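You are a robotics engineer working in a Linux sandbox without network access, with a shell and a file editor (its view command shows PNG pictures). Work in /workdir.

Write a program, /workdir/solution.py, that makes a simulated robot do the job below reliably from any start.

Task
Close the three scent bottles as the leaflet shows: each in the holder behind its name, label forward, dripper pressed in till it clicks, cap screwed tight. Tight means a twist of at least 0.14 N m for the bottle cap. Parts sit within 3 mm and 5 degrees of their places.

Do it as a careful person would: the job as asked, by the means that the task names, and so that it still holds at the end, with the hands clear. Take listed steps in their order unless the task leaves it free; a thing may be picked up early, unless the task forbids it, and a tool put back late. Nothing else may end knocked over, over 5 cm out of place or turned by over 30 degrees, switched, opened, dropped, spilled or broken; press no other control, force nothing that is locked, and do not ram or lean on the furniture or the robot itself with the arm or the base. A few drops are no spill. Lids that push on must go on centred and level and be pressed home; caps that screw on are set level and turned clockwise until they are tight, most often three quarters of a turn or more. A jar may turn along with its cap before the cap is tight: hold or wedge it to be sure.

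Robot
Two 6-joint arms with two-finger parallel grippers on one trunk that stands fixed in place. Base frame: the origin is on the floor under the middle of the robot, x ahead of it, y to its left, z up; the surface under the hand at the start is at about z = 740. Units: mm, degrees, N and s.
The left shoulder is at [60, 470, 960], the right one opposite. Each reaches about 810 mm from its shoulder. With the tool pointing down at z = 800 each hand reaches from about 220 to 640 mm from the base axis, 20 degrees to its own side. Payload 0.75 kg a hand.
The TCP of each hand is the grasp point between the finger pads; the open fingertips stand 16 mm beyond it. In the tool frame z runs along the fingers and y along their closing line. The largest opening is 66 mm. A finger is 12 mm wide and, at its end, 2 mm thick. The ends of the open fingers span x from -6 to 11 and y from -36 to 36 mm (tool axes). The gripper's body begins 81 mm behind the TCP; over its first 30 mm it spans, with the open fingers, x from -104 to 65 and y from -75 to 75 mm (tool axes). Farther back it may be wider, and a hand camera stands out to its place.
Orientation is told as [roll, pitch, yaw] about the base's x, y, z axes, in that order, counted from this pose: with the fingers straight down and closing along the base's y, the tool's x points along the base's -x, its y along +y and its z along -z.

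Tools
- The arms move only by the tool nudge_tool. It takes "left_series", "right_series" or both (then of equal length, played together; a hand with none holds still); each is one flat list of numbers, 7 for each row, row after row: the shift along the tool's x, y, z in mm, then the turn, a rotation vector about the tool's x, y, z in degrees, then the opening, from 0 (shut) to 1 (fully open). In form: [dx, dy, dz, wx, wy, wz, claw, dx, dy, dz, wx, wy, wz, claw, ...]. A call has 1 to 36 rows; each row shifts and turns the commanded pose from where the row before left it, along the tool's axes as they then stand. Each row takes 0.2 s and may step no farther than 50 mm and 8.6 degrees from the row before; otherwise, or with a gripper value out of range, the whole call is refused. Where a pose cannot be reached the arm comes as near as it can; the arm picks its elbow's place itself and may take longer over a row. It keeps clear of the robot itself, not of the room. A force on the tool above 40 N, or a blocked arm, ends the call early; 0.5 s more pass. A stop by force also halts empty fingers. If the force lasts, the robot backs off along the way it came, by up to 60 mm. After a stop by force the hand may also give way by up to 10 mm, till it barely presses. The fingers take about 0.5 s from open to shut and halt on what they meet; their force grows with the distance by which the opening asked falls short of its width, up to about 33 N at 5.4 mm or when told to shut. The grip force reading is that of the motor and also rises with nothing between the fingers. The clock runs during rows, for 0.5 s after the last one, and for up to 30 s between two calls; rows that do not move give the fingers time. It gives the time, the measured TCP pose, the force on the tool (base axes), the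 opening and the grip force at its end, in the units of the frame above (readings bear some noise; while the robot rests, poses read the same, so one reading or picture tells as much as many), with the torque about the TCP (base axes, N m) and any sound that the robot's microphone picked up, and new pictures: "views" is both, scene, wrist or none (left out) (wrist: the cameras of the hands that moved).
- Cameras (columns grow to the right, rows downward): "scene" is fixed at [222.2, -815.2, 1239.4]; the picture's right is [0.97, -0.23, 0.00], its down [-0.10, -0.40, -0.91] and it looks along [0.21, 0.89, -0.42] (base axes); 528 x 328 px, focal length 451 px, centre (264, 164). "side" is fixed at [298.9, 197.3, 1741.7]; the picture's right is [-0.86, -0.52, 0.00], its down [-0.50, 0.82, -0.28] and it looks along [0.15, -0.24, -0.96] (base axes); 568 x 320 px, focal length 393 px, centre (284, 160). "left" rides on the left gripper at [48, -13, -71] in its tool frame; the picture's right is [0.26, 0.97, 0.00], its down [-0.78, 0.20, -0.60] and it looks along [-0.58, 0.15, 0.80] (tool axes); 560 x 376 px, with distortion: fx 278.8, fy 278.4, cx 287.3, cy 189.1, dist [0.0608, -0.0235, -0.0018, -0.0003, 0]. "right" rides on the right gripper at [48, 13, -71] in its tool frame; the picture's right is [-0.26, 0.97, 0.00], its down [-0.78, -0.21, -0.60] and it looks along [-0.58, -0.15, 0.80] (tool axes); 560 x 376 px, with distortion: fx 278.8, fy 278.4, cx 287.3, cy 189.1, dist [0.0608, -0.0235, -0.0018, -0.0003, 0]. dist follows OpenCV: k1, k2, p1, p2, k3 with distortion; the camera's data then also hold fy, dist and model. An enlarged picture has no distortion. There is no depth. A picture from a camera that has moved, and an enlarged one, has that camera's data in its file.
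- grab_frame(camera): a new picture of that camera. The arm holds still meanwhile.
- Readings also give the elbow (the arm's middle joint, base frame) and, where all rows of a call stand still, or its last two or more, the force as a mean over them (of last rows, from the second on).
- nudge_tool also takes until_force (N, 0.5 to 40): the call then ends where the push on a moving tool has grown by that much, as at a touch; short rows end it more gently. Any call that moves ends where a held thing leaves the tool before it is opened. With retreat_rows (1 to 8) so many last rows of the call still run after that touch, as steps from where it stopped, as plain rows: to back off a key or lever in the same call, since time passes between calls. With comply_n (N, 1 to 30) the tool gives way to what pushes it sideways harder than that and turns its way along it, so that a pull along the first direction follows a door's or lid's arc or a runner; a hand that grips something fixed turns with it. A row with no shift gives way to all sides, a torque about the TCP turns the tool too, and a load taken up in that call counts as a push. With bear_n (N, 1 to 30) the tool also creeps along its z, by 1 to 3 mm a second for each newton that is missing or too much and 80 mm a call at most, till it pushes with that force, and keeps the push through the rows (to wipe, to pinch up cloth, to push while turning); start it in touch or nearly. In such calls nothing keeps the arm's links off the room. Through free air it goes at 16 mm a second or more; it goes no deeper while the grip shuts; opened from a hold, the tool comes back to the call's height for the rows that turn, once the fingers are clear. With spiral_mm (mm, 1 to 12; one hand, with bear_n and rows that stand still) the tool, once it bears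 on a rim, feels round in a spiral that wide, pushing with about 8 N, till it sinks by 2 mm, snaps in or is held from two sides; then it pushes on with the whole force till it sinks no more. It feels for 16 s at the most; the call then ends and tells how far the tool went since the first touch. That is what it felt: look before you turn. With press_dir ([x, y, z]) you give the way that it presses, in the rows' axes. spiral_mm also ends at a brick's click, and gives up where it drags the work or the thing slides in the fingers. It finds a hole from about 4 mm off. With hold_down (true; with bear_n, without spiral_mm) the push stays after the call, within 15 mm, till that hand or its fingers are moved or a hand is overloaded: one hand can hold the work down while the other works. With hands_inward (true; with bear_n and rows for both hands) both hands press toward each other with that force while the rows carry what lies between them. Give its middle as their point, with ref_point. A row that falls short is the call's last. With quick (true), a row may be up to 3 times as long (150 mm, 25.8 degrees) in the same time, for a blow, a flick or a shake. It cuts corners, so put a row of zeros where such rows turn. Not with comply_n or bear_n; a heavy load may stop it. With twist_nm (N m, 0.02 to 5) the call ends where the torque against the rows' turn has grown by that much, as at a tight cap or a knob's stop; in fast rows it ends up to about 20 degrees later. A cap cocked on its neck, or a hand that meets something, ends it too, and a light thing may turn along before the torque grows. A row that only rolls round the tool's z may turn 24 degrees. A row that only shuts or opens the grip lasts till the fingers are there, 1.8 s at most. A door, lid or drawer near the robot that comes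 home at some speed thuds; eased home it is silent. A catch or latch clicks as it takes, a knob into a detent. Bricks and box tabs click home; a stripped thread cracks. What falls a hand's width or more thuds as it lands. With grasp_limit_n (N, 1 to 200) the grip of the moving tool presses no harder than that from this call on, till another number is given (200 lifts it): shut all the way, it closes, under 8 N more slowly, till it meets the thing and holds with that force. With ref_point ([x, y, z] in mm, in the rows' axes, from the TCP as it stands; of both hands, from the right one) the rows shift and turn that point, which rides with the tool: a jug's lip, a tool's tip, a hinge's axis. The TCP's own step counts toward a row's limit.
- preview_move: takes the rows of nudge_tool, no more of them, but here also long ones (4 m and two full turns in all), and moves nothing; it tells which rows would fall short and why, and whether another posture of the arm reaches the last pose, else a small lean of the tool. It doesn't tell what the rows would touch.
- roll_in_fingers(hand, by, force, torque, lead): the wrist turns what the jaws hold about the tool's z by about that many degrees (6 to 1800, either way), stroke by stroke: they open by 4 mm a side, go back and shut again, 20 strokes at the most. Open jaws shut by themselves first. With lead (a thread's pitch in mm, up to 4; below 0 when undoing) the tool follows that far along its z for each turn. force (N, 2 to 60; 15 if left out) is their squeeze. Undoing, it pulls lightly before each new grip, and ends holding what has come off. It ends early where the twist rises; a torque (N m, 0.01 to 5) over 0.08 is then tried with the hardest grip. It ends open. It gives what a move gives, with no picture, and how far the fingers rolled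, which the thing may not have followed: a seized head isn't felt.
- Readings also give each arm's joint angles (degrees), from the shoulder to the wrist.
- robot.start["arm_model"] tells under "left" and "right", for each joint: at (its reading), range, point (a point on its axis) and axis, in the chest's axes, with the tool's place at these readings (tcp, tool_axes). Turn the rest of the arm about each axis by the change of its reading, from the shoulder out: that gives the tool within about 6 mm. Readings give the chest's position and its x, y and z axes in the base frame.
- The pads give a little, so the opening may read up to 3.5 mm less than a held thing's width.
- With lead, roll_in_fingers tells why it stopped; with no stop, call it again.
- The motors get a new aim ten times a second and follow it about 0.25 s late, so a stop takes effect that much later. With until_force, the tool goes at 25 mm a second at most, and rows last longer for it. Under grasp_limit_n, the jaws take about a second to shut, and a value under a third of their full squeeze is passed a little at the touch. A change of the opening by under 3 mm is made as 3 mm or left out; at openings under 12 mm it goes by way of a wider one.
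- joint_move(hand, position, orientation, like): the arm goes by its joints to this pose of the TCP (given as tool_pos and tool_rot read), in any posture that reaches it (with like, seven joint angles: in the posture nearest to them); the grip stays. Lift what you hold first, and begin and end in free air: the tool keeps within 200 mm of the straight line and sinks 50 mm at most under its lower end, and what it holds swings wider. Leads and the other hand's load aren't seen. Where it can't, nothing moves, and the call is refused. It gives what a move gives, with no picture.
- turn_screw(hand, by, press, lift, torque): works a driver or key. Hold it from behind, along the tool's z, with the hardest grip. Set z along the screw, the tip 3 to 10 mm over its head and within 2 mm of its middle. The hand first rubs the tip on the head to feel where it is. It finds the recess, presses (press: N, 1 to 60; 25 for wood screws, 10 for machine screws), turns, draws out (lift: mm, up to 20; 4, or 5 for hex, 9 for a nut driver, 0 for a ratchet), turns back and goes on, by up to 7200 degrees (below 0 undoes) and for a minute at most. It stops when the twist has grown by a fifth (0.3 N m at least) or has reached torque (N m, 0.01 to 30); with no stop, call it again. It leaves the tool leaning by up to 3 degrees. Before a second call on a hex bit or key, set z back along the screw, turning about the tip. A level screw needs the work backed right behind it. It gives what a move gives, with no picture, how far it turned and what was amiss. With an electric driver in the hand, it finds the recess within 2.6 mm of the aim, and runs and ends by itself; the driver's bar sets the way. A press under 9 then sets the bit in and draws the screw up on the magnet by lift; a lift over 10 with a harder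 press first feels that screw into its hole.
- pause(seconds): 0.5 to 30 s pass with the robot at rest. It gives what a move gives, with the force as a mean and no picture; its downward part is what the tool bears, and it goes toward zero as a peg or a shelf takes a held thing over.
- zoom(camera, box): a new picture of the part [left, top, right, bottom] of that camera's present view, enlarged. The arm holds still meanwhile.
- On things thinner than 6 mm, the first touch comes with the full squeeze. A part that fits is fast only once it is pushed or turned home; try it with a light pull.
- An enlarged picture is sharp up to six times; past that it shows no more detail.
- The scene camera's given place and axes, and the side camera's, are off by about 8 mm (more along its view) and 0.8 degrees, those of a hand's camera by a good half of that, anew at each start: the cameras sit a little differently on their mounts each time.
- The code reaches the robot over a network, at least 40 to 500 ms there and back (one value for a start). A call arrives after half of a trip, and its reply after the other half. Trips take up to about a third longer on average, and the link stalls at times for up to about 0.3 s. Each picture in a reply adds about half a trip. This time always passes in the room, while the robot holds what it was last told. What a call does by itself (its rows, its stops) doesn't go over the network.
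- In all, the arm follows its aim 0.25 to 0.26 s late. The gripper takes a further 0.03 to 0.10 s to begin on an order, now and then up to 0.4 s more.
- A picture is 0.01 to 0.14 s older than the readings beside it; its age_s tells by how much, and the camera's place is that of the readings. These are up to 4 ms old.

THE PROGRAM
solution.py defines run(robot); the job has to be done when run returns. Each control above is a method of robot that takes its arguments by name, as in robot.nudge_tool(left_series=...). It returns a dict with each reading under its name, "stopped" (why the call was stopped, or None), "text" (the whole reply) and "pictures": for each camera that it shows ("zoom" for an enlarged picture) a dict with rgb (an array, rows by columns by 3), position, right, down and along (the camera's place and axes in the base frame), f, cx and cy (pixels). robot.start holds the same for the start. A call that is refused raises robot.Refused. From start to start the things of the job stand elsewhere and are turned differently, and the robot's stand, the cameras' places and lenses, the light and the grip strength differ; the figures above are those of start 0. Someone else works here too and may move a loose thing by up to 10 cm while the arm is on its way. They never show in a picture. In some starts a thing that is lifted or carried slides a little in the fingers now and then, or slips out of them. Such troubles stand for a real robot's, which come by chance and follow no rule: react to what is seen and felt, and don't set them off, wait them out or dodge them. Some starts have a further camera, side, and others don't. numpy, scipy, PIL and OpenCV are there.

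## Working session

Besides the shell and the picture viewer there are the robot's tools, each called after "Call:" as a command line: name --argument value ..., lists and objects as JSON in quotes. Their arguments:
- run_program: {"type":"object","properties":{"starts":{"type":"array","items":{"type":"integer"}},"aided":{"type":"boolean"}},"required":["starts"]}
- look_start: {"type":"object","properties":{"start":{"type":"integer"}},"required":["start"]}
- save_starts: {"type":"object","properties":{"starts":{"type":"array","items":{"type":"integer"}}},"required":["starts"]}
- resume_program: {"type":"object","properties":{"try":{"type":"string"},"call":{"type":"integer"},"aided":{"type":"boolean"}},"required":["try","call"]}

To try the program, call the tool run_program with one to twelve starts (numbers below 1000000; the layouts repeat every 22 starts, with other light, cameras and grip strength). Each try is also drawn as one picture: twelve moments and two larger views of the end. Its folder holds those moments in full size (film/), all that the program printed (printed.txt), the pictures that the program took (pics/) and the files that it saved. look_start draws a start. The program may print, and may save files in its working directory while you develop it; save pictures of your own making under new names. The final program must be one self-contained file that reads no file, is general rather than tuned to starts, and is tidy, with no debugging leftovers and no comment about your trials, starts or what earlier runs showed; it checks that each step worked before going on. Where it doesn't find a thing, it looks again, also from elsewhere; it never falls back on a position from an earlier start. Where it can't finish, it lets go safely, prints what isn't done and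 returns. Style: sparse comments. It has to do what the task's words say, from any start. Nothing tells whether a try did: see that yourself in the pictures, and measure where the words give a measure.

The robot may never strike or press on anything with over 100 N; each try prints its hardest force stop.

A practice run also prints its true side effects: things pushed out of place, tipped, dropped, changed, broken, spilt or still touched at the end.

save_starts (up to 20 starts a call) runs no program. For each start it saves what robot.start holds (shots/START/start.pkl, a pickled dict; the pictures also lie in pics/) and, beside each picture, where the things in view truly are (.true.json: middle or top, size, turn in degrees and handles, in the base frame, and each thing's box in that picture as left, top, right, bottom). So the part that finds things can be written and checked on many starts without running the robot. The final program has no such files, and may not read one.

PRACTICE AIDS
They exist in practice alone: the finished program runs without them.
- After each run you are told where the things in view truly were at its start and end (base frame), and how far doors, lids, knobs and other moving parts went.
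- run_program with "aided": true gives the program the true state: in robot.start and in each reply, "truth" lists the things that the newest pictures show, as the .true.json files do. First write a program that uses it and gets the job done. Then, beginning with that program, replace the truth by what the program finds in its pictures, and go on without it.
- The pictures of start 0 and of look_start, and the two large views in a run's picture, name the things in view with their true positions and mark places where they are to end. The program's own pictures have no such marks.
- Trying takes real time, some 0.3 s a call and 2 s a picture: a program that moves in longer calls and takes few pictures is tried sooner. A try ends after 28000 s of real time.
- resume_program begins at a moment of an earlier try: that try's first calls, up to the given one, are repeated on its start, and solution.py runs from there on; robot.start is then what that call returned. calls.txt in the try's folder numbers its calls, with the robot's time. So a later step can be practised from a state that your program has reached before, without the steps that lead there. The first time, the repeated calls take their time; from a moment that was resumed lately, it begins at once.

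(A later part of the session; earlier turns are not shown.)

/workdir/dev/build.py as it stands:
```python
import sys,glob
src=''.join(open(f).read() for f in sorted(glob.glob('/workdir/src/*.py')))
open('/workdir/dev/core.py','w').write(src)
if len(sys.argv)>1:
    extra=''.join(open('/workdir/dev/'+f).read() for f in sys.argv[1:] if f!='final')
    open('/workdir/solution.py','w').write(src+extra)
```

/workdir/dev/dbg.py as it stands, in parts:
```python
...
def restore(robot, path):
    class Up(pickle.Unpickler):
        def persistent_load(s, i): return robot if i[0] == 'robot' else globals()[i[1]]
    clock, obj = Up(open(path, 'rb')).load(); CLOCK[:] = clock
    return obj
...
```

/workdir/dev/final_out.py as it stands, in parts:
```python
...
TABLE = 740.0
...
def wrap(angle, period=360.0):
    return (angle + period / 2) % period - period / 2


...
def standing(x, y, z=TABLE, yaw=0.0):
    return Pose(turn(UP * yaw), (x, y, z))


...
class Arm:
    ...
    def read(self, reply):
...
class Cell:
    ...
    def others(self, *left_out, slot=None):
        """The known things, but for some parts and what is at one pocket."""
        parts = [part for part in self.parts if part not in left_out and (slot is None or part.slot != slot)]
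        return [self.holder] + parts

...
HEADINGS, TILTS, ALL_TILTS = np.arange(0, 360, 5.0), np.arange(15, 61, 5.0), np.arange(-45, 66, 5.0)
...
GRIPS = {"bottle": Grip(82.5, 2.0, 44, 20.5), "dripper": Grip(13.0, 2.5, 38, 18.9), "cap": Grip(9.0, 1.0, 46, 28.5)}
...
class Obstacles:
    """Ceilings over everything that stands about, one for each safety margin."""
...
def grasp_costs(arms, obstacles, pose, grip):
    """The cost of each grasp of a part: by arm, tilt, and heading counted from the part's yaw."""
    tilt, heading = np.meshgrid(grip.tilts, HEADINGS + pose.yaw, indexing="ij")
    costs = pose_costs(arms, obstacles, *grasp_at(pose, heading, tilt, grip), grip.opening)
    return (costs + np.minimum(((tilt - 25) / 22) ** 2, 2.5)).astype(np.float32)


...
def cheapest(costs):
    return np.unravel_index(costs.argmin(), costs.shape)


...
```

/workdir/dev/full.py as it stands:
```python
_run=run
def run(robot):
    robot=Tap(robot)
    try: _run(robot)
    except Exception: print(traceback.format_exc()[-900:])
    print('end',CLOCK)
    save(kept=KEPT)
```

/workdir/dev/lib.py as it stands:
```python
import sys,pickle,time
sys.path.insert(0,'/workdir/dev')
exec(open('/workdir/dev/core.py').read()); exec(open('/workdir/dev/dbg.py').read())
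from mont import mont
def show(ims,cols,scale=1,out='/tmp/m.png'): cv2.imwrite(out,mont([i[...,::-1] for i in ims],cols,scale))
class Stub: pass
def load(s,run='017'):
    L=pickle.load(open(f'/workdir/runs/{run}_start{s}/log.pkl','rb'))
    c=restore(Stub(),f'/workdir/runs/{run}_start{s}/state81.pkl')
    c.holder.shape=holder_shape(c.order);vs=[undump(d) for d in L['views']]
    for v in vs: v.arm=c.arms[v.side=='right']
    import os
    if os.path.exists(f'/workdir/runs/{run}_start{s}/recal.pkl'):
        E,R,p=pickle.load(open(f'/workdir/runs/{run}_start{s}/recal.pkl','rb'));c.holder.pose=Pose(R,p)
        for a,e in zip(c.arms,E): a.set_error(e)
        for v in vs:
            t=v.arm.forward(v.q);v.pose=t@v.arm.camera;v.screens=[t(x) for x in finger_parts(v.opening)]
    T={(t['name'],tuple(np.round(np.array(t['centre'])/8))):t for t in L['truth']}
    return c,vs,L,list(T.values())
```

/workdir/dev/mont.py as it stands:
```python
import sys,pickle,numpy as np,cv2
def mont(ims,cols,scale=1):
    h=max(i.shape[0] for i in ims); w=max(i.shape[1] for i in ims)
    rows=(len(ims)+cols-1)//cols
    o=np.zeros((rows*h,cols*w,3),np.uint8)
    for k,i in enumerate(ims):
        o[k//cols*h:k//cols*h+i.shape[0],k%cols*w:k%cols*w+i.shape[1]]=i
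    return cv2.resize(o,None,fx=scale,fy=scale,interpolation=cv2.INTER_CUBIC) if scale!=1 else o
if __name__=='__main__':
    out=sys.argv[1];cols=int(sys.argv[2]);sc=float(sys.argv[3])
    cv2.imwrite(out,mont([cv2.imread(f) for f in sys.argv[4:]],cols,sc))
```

View /workdir/runs/028_start19/film.png

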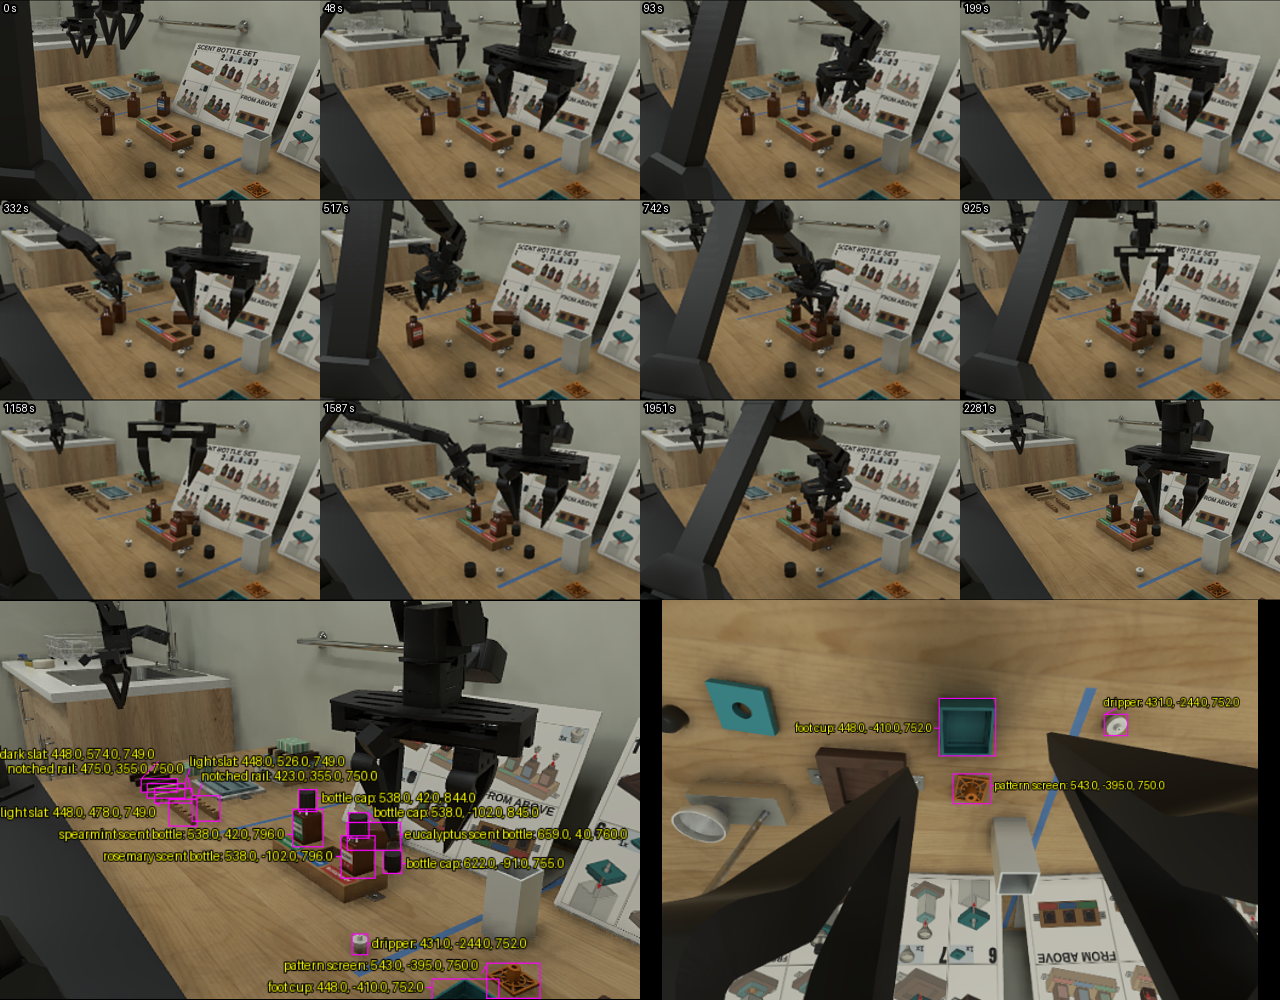

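View /workdir/runs/028_start12/film.png

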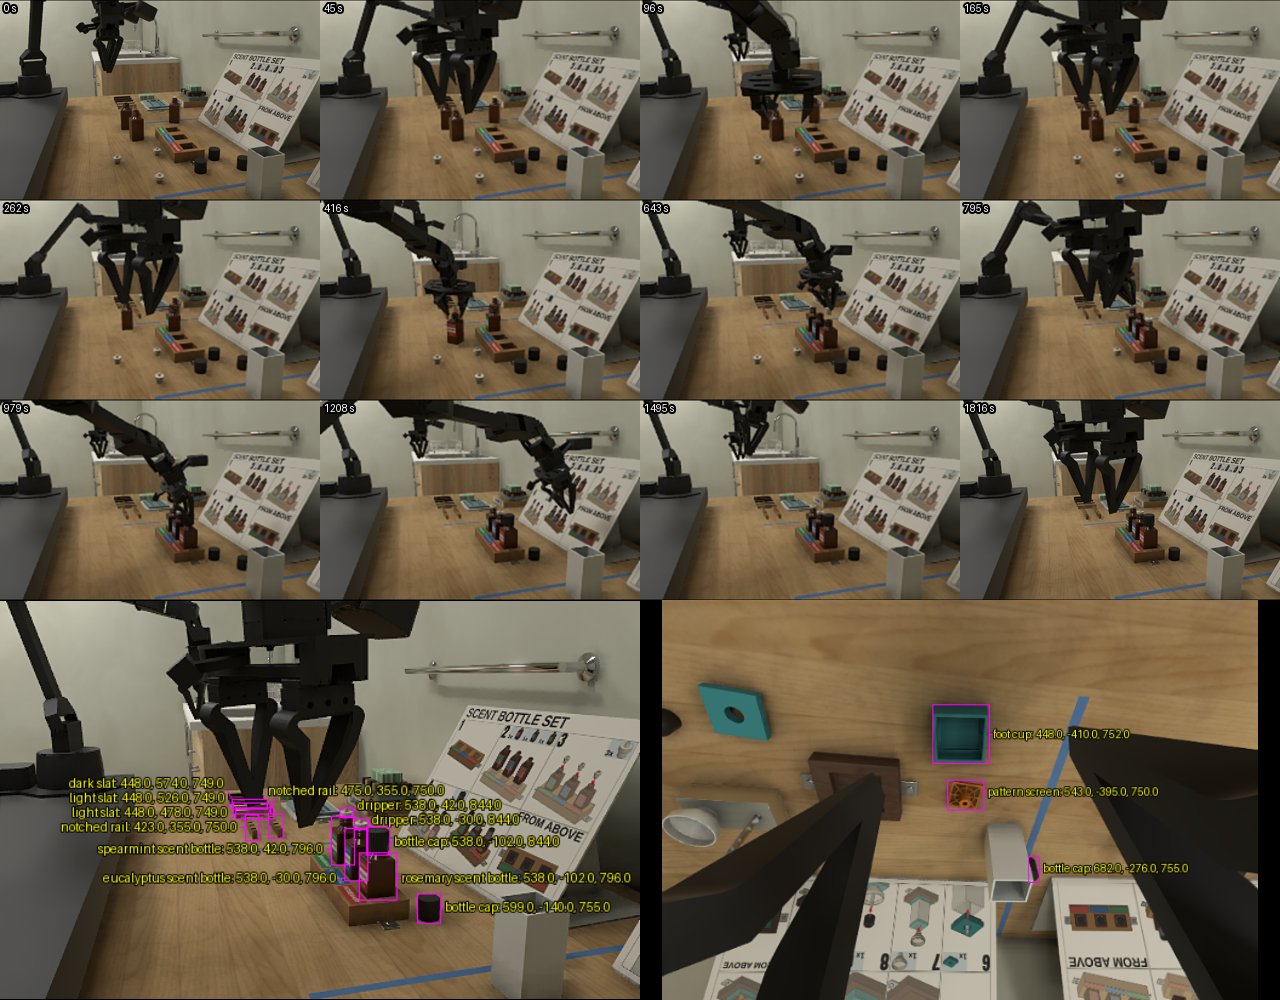

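```bash
cd /workdir && python3 dev/build.py dbg.py full.py
```

```text
(no output)
```

Call:
run_program --starts '[12,19]' --aided true

```text
start 12: the program ran to its end; ended at 2457 s after 1625 calls; force stops 4, the hardest at 40 N; side effects: none; picture: runs/029_start12/film.png
truly, at the start (base frame, mm): spearmint scent bottle middle [421.0, 64.0, 788.0], turned -174.0 degrees; eucalyptus scent bottle middle [597.0, 207.0, 788.0], turned 153.0 degrees; rosemary scent bottle middle [406.0, 182.0, 788.0], turned 78.0 degrees; dripper middle [455.0, -75.0, 752.0], turned 80.0 degrees; bottle cap middle [599.0, -140.0, 755.0], turned 68.0 degrees; dripper middle [341.0, -97.0, 752.0], turned 160.0 degrees; bottle cap middle [535.0, -197.0, 755.0], turned -107.0 degrees; dripper middle [423.0, -222.0, 752.0], turned -28.0 degrees; bottle cap middle [645.0, -210.0, 755.0], turned 100.0 degrees; notched rail middle [423.0, 355.0, 750.0], turned -90.0 degrees; notched rail middle [475.0, 355.0, 750.0], turned -90.0 degrees; foot cup middle [448.0, -410.0, 752.0], turned -86.0 degrees; square tube middle [618.0, -330.0, 790.0], turned -87.0 degrees; pattern screen middle [543.0, -395.0, 750.0], turned -96.0 degrees
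truly, at the end (base frame, mm): spearmint scent bottle middle [538.0, 42.0, 796.0], turned -90.0 degrees; eucalyptus scent bottle middle [538.0, -30.0, 796.0], turned -91.0 degrees; rosemary scent bottle middle [538.0, -102.0, 796.0], turned -91.0 degrees; dripper middle [538.0, -30.0, 844.0], turned 144.0 degrees; bottle cap middle [599.0, -140.0, 755.0], turned 68.0 degrees; dripper middle [538.0, 42.0, 844.0], turned -139.0 degrees; bottle cap middle [538.0, -102.0, 844.0], turned -163.0 degrees; dripper middle [538.0, -102.0, 844.0], turned 28.0 degrees; bottle cap middle [538.0, -30.0, 845.0], turned 161.0 degrees; foot cup middle [448.0, -410.0, 752.0], turned -86.0 degrees; notched rail middle [423.0, 355.0, 750.0], turned -90.0 degrees; light slat middle [448.0, 478.0, 749.0], turned 0.0 degrees; light slat middle [448.0, 526.0, 749.0], turned 0.0 degrees; notched rail middle [475.0, 355.0, 750.0], turned -90.0 degrees; dark slat middle [448.0, 574.0, 749.0], turned 0.0 degrees; pattern screen middle [543.0, -395.0, 750.0], turned -96.0 degrees
Looking again: a dripper is not where it was
Looking again: a dripper is not on its bottle
Looking again: no cap was found within reach
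Looking again: no cap was found within reach
Looking again: no cap was found within reach
Looking again: no cap was found within reach
Looking again: no cap was found within reach
Looking again: no cap was found within reach
Looking again: no cap was found within reach
Looking again: no cap was found within reach
Not done: spearmint cap
end [2457.0, 1625]

start 19: the program ran to its end; ended at 1638 s after 1216 calls; force stops 0; side effects: none; picture: runs/029_start19/film.png
truly, at the start (base frame, mm): spearmint scent bottle middle [531.0, 174.0, 788.0], turned 126.0 degrees; eucalyptus scent bottle middle [633.0, 115.0, 788.0], turned -67.0 degrees; rosemary scent bottle middle [383.0, 88.0, 788.0], turned 140.0 degrees; dripper middle [397.0, -32.0, 752.0], turned 60.0 degrees; bottle cap middle [371.0, -198.0, 755.0], turned 55.0 degrees; dripper middle [491.0, -175.0, 752.0], turned 58.0 degrees; bottle cap middle [622.0, -91.0, 755.0], turned 121.0 degrees; dripper middle [431.0, -244.0, 752.0], turned 68.0 degrees; bottle cap middle [559.0, -219.0, 755.0], turned -112.0 degrees; notched rail middle [423.0, 355.0, 750.0], turned -90.0 degrees; notched rail middle [475.0, 355.0, 750.0], turned -90.0 degrees; foot cup middle [448.0, -410.0, 752.0], turned -86.0 degrees
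truly, at the end (base frame, mm): spearmint scent bottle middle [538.0, 41.0, 796.0], turned -90.0 degrees; eucalyptus scent bottle middle [538.0, -30.0, 796.0], turned -91.0 degrees; rosemary scent bottle middle [538.0, -102.0, 796.0], turned -92.0 degrees; dripper middle [538.0, 41.0, 844.0], turned 107.0 degrees; bottle cap middle [538.0, -30.0, 844.0], turned 12.0 degrees; dripper middle [538.0, -102.0, 844.0], turned 6.0 degrees; bottle cap middle [538.0, 41.0, 844.0], turned 100.0 degrees; dripper middle [538.0, -30.0, 844.0], turned 160.0 degrees; bottle cap middle [538.0, -102.0, 844.0], turned -82.0 degrees; notched rail middle [423.0, 355.0, 750.0], turned -90.0 degrees; foot cup middle [448.0, -410.0, 752.0], turned -86.0 degrees; light slat middle [448.0, 478.0, 749.0], turned 0.0 degrees; notched rail middle [475.0, 355.0, 750.0], turned -90.0 degrees; light slat middle [448.0, 526.0, 749.0], turned 0.0 degrees; dark slat middle [448.0, 574.0, 749.0], turned 0.0 degrees; pattern screen middle [543.0, -395.0, 750.0], turned -96.0 degrees
All three bottles are in the holder and closed.
end [1637.9, 1216]
```

```bash
cd /workdir; python3 dev/stat.py 029 | cut -c1-900; grep -n "MOVE\|TROUBLE\|TEXT\|astride\|press\|gauge dripper\|inserted dripper\|CHECK" runs/029_start12/notes.txt | sed -n '/MOVE dripper/,$p' | cut -c1-210 | head -110
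```

```text
start12 moves 11 press 6 18 15 tight 82.0:0.27 81.9:0.54 81.7:0.27 81.4:0.27
     #358 TROUBLE Trouble('a dripper is not where it was'); #466 TROUBLE Trouble('a dripper is not on its bottle'); #544 astride 0.52 12.1; #552 ['stopped in row 2 (right hand): the force on the tool passed its limit at 40 ; #581 unsettled [1.17 0.12 2.54] [ 0.28 -0.43 -0.39]; #594 astride 0.19 11.7; #603 ['stopped in row 2 (right hand): the force on the tool passed its limit at 40 ; #632 astride 0.6 11.7; #641 ['stopped in row 2 (right hand): the force on the tool passed its limit at 40 ; #666 astride 0.75 11.7; #675 ['stopped in row 2 (right hand): the force on the tool passed its limit at 40 ; #705 unsettled [-0.1   1.42 -1.11] [ 0.12 -0.32 -0.07]; #793 astride 0.16 12.5; #1303 TROUBLE Trouble('no cap was found within reach'); #1352 TROUBLE Trouble('no cap was found within reach'); #1397 TROUBLE Trouble('no cap was found within reach'); #1442 TROUBLE Trouble('no cap was found within r
start19 moves 11 press 6 12 12 tight 81.7:0.26 81.5:0.36 81.4:0.39 81.8:0.21 81.6:0.36 81.1:0.57 82.0:0.4 81.6:0.36
     #428 slid dripper [ 0.8 -0.4 -0.6] m0.64; #481 astride 0.08 12.1; #604 cap 12.9 False
76:[497s #352] MOVE dripper [ 423.9  -226.22  739.99] yaw 0.00 lean [0. 0.] 0.05 right 95.0 25.0 [ 539.94 -107.41  832.5 ] yaw -80.00 lean [0. 0.] 2
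78:[508s #358] TROUBLE Trouble('a dripper is not where it was')
79:[512s #360] CHECKPOINT
86:[613s #417] MOVE dripper [ 442.56 -307.7   740.39] yaw 0.00 lean [0. 0.] 0.14 right -40.0 25.0 [ 539.94 -107.41  832.5 ] yaw 55.00 lean [0. 0.] 2
99:[679s #460] inserted dripper 2.0 False
100:[680s #461] TEXT nudge_tool ['heard: snap']
101:[680s #461] press 6 [-3.74 -0.62 -1.99] [-7.8 -6.7  8.6] True
102:[685s #466] gauge dripper 86.75 [ 538.31 -106.77  835.25] yaw 55.00 lean [-0.04 -0.05] [-1.06  0.55  0.  ] 0.39 40 0.72
103:[685s #466] TROUBLE Trouble('a dripper is not on its bottle')
104:[688s #468] CHECKPOINT
110:[785s #519] gauge dripper 84.27 [ 538.13 -106.46  832.77] yaw -0.00 lean [-0.32  0.  ] [-0.17  0.36  0.  ] 0.98 53 0.71
111:[789s #522] gauge dripper 84.09 [ 538.3  -106.47  832.59] yaw -0.00 lean [-0.28  0.07] [ 0.18 -0.07  0.  ] 0.96 40 0.65
114:[812s #544] astride 0.52 12.1
115:[813s #545] press 9 [-1.13 -1.17 -0.12] [ 5.2  3.5 15.2] False
116:[814s #546] press 12 [-1.82 -1.09 -0.31] [ 3.1  0.9 15.5] False
117:[816s #547] press 15 [-2.32 -1.11 -0.33] [ 2.9  2.2 18.6] False
118:[817s #548] press 18 [-2.3  -1.22 -0.42] [12.3  9.8 23.7] False
119:[818s #549] press 21 [-1.94 -1.6  -0.32] [ 8.   6.2 23.8] False
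120:[819s #550] press 24 [-1.63 -1.55 -0.55] [ 8.5  3.5 27.2] False
121:[820s #551] press 27 [-1.81 -1.9  -0.45] [13.4 10.2 31.3] False
122:[822s #552] TEXT nudge_tool ['stopped in row 2 (right hand): the force on the tool passed its limit at 40 N (the readings are from after the stop); the commanded pose is now the measured one']
123:[828s #558] gauge dripper 84.33 [ 539.38 -106.72  832.83] yaw -0.00 lean [-0.27  0.05] [ 1.08 -0.32  0.  ] 0.89 38 0.82
124:[828s #558] CHECKPOINT
125:[836s #564] gauge dripper 84.39 [ 539.05 -106.45  832.89] yaw -0.00 lean [-0.37  0.01] [-0.33  0.34  0.  ] 0.98 54 0.58
126:[840s #567] gauge dripper 84.28 [ 538.99 -106.83  832.78] yaw -0.00 lean [-0.28  0.17] [-0.08 -0.43  0.  ] 0.97 41 0.63
129:[867s #594] astride 0.19 11.7
130:[869s #595] press 9 [-1.26 -0.92  0.3 ] [ 2.5  0.5 14. ] False
131:[870s #596] press 12 [-1.97 -0.62  0.39] [ 7.   4.8 16.4] False
132:[871s #597] press 15 [-1.96 -1.04  0.31] [ 5.1  5.3 18.1] False
133:[872s #598] press 18 [-1.92 -1.27 -0.17] [13.5 11.7 23.6] False
134:[873s #599] press 21 [-1.67 -2.46  0.13] [ 3.7  4.7 24.8] False
135:[874s #600] press 24 [-2.05 -2.32  0.1 ] [13.6  9.9 28.5] False
136:[876s #601] press 27 [-2.61 -1.75 -0.22] [12.5  8.6 29.8] False
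137:[877s #602] press 30 [-2.68 -1.77 -0.22] [15.  10.6 33.4] False
138:[878s #603] TEXT nudge_tool ['stopped in row 2 (right hand): the force on the tool passed its limit at 40 N (the readings are from after the stop); the commanded pose is now the measured one']
139:[884s #609] gauge dripper 84.23 [ 538.47 -106.71  832.73] yaw -0.00 lean [-0.32  0.12] [-0.48  0.01  0.  ] 0.96 37 0.78
140:[884s #609] CHECKPOINT
141:[892s #615] gauge dripper 84.25 [ 538.32 -106.68  832.75] yaw -0.00 lean [-0.29 -0.01] [-0.19  0.25  0.  ] 0.98 51 0.66
142:[896s #618] gauge dripper 84.08 [ 538.5  -106.49  832.58] yaw -0.00 lean [-0.26  0.09] [0.2  0.14 0.  ] 0.92 40 0.64
145:[911s #632] astride 0.6 11.7
146:[912s #633] press 9 [-2.02 -0.18 -0.5 ] [-0.8 -1.4 13.3] False
147:[913s #634] press 12 [-1.98 -0.6  -0.49] [ 6.7  5.6 17.6] False
148:[914s #635] press 15 [-1.75 -1.01 -0.6 ] [ 9.6  8.9 21.9] False
149:[916s #636] press 18 [-2.11 -2.79 -0.28] [ 1.1  1.8 21.7] False
150:[917s #637] press 21 [-2.55 -2.61 -0.29] [ 5.4  5.1 23.9] False
151:[918s #638] press 24 [-2.33 -2.12 -0.33] [13.3  9.5 27. ] False
152:[919s #639] press 27 [-2.22 -1.69 -0.45] [ 9.2  6.1 28.4] False
153:[920s #640] press 30 [-2.5  -1.54 -0.46] [ 8.4  4.8 31.2] False
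154:[922s #641] TEXT nudge_tool ['stopped in row 2 (right hand): the force on the tool passed its limit at 40 N (the readings are from after the stop); the commanded pose is now the measured one']
155:[928s #647] gauge dripper 84.23 [ 538.91 -106.97  832.73] yaw -0.00 lean [-0.24 -0.02] [ 0.41 -0.51  0.  ] 0.88 38 0.71
156:[928s #647] CHECKPOINT
157:[936s #653] gauge dripper 84.42 [ 538.62 -106.52  832.92] yaw -0.00 lean [-0.35  0.05] [-0.3   0.47  0.  ] 0.98 54 0.61
158:[940s #656] gauge dripper 84.23 [ 538.37 -106.53  832.73] yaw -0.00 lean [-0.3  0.1] [-0.25 -0.08  0.  ] 0.95 42 0.64
161:[950s #666] astride 0.75 11.7
162:[952s #667] press 9 [-1.51 -1.44 -0.68] [ 3.4  2.5 14.3] False
163:[953s #668] press 12 [-1.69 -1.37 -0.61] [ 8.9  6.5 16.3] False
164:[954s #669] press 15 [-2.54 -1.32 -0.68] [13.3  9.3 20. ] False
165:[955s #670] press 18 [-2.62 -1.53 -0.77] [ 5.9  3.4 20. ] False
166:[956s #671] press 21 [-2.87 -1.57 -0.89] [12.7 10.5 26. ] False
167:[958s #672] press 24 [-2.04 -2.6  -1.09] [11.8  9.3 27.4] False
168:[959s #673] press 27 [-2.23 -2.45 -1.09] [12.   9.  30.2] False
169:[960s #674] press 30 [-2.32 -2.35 -1.1 ] [18.8 12.2 33.2] False
170:[961s #675] TEXT nudge_tool ['stopped in row 2 (right hand): the force on the tool passed its limit at 40 N (the readings are from after the stop); the commanded pose is now the measured one']
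171:[968s #681] gauge dripper 84.17 [ 538.69 -107.08  832.67] yaw -0.00 lean [-0.25  0.13] [ 0.33 -0.54  0.  ] 0.92 40 0.64
172:[968s #681] CHECKPOINT
173:[968s #681] MOVE dripper [ 342.31 -100.57  738.3 ] yaw 0.00 lean [0. 0.] 0.32 left -85.0 30.0 [539.91  37.01 832.5 ] yaw 45.00 lean [0. 0.] 0
188:[1054s #748] inserted dripper 1.5 False
189:[1055s #749] press 6 [-0.2   1.07 -0.42] [ 4.1 -3.7 13.1] False
190:[1056s #750] press 9 [-0.72  1.44 -0.44] [-2.9  3.2 13.5] False
191:[1057s #751] press 12 [-0.99  1.33 -0.33] [ 6.  -3.  16.5] False
192:[1058s #752] press 15 [-1.24  1.42 -0.4 ] [ 7.7 -5.4 20.4] False
193:[1060s #753] press 18 [-1.4   1.48 -0.45] [11.9 -8.7 23.2] False
194:[1065s #758] gauge dripper 85.47 [539.75  37.5  833.97] yaw 45.00 lean [-0.37  0.09] [-0.29  0.81  0.  ] 0.96 44 0.92
195:[1065s #758] CHECKPOINT
196:[1073s #764] gauge dripper 85.58 [540.03  37.12 834.08] yaw 45.00 lean [-0.45  0.15] [ 0.27 -0.38  0.  ] 1.0 56 1.0
197:[1077s #767] gauge dripper 85.67 [540.05  37.51 834.17] yaw 45.00 lean [-0.37  0.14] [0.02 0.37 0.  ] 0.93 49 1.0
200:[1103s #793] astride 0.16 12.5
201:[1105s #794] press 9 [-0.85  1.24 -0.16] [ 11.  -10.3  14.2] False
202:[1106s #795] press 12 [-1.48  1.57 -0.19] [ 8.7 -7.1 15.3] False
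203:[1107s #796] press 15 [-1.73  1.77 -0.21] [10.1 -8.7 17.8] False
204:[1108s #797] TEXT nudge_tool ['heard: snap']
205:[1108s #797] press 18 [-2.6   2.57 -0.64] [ 4.3 -4.1 21. ] True
206:[1114s #802] gauge dripper 83.93 [540.09  37.61 832.43] yaw 45.00 lean [-0.22 -0.02] [0.06 0.13 0.  ] 0.93 34 0.92
207:[1114s #802] CHECKPOINT
208:[1114s #802] MOVE dripper [456.54 -79.82 739.78] yaw 0.00 lean [0. 0.] 0.74 right -5.0 30.0 [539.81 -34.67 832.5 ] yaw 65.00 lean [0. 0.] 1
221:[1211s #882] inserted dripper 0.97 False
222:[1212s #883] press 6 [-1.05 -0.27 -0.19] [-4.1 -1.1 11.1] False
223:[1213s #884] press 9 [-0.87 -0.6  -0.33] [ 6.7  7.9 16.2] False
224:[1214s #885] press 12 [-1.01 -1.67 -0.3 ] [ 1.7  4.8 17.4] False
225:[1215s #886] TEXT nudge_tool ['heard: snap']
226:[1215s #886] press 15 [-0.87 -2.87 -1.26] [13.6 13.4 21.8] True
227:[1221s #891] gauge dripper 84.19 [539.08 -34.81 832.69] yaw 65.00 lean [-0.23 -0.12] [-0.63 -0.43  0.  ] 0.93 40 0.83
228:[1221s #891] CHECKPOINT
229:[1221s #891] MOVE cap [ 535.35 -202.13  741.09] yaw 0.00 lean [0. 0.] 0.0 right 75.0 25.0 [ 538.7  -107.15  837.3 ] yaw -55.00 lean [0. 0.] 2
242:[1274s #929] CHECKPOINT
267:[1512s #1070] CHECKPOINT
268:[1512s #1070] MOVE cap [ 645.28 -216.25  742.59] yaw 0.00 lean [0. 0.] 1.97 right 0.0 30.0 [539.17 -34.89 837.3 ] yaw 55.00 lean [0. 0.] 1
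280:[1567s #1107] CHECKPOINT
319:[1862s #1303] CHECKPOINT
320:[1862s #1303] TROUBLE Trouble('no cap was found within reach')
321:[1867s #1305] CHECKPOINT
324:[1947s #1352] TROUBLE Trouble('no cap was found within reach')
325:[1954s #1354] CHECKPOINT
328:[2030s #1397] TROUBLE Trouble('no cap was found within reach')
329:[2037s #1399] CHECKPOINT
332:[2113s #1442] TROUBLE Trouble('no cap was found within reach')
333:[2120s #1444] CHECKPOINT
336:[2196s #1487] TROUBLE Trouble('no cap was found within reach')
337:[2203s #1489] CHECKPOINT
340:[2279s #1532] TROUBLE Trouble('no cap was found within reach')
```

```bash
cd /workdir && cat > dev/cap1.py <<'E'
exec(open('/workdir/dev/lib.py').read())
note=lambda *a:None
cell=restore(Stub(),'/workdir/runs/029_start12/state1303.pkl').cell
for p in cell.parts: print(p.kind,p.pose.p,p.slot,p.home)
cap=[p for p in cell.parts if not p.home][0]
def draw(cell):
    h=np.clip((Obstacles(cell.relief,cell.others()).ceilings[...,0]-TABLE)*1.6,0,255).astype(np.uint8)[::-1,::-1]
    return cv2.applyColorMap(cv2.resize(h,None,fx=3,fy=3,interpolation=0),cv2.COLORMAP_TURBO)
cv2.imwrite('/tmp/m.png',draw(cell))
G=GRIPS['cap']
def best(pose,g,ob):
    c=grasp_costs(cell.arms,ob,pose,g);a,t,h=cheapest(c);return round(float(c.min()),1),cell.arms[a].side,g.tilts[t],wrap(HEADINGS[h]),int(np.isfinite(c).sum())
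ob=Obstacles(cell.relief,cell.others(cap))
for pose in (cap.pose,standing(682,-281)):
  print(pose.p)
  for h in (9,15,21):
    for o in (46,40):
        print(h,o,best(pose,G._replace(height=h,opening=o,tilts=np.arange(-20,71,5.)),ob))
E
python3 dev/cap1.py; grep -n " cap \[" runs/029_start12/notes.txt | grep -v "look\|grip\|MOVE\|seat" | head -4 | cut -c1-200
```

```text
bottle [ 538.79 -106.54  748.5 ] 2 True
bottle [539.68 -34.48 748.5 ] 1 True
bottle [540.07  37.66 748.5 ] 0 True
dripper [ 538.42 -106.9   832.67] 2 True
dripper [540.09  37.61 832.43] 0 True
dripper [539.32 -34.58 832.69] 1 True
cap [539.65 -34.36 830.1 ] 1 True
cap [ 600.25 -145.35  741.67] None False
cap [ 538.88 -106.51  830.11] 2 True
[ 600.25 -145.35  741.67]
9 46 (inf, 'left', np.float64(-20.0), np.float64(0.0), 0)
9 40 (inf, 'left', np.float64(-20.0), np.float64(0.0), 0)
15 46 (inf, 'left', np.float64(-20.0), np.float64(0.0), 0)
15 40 (inf, 'left', np.float64(-20.0), np.float64(0.0), 0)
21 46 (inf, 'left', np.float64(-20.0), np.float64(0.0), 0)
21 40 (5.5, 'right', np.float64(35.0), np.float64(80.0), 20)
[ 682. -281.  740.]
9 46 (inf, 'left', np.float64(-20.0), np.float64(0.0), 0)
9 40 (inf, 'left', np.float64(-20.0), np.float64(0.0), 0)
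15 46 (inf, 'left', np.float64(-20.0), np.float64(0.0), 0)
15 40 (inf, 'left', np.float64(-20.0), np.float64(0.0), 0)
21 46 (inf, 'left', np.float64(-20.0), np.float64(0.0), 0)
21 40 (inf, 'left', np.float64(-20.0), np.float64(0.0), 0)
8:[156s #109] cap [ 600. -145.]0:0.97 [ 645. -216.]0:0.99 [ 535. -202.]0:0.98 [ 658. -318.]0:0.10! [ 534. -476.]0:0.18! [ 643. -293.]0:0.01!
85:[613s #417] cap [ 645. -216.]0:1.00 [ 535. -202.]0:0.98 [ 600. -145.]0:0.99 [ 505. -517.]0:0.20! [ 564. -524.]0:0.13! [ 537. -493.]0:0.14!
109:[769s #514] cap [ 645. -216.]0:1.00 [ 535. -202.]0:0.97 [ 600. -145.]0:0.97 [ 506. -500.]0:0.29! [ 508. -520.]0:0.19! [ 565. -525.]0:0.12! [ 536. -491.]0:0.19!
323:[1947s #1352] cap [ 601. -144.]0:0.98 [ 506. -519.]0:0.24! [ 567. -526.]0:0.12! [ 536. -493.]0:0.19!
```

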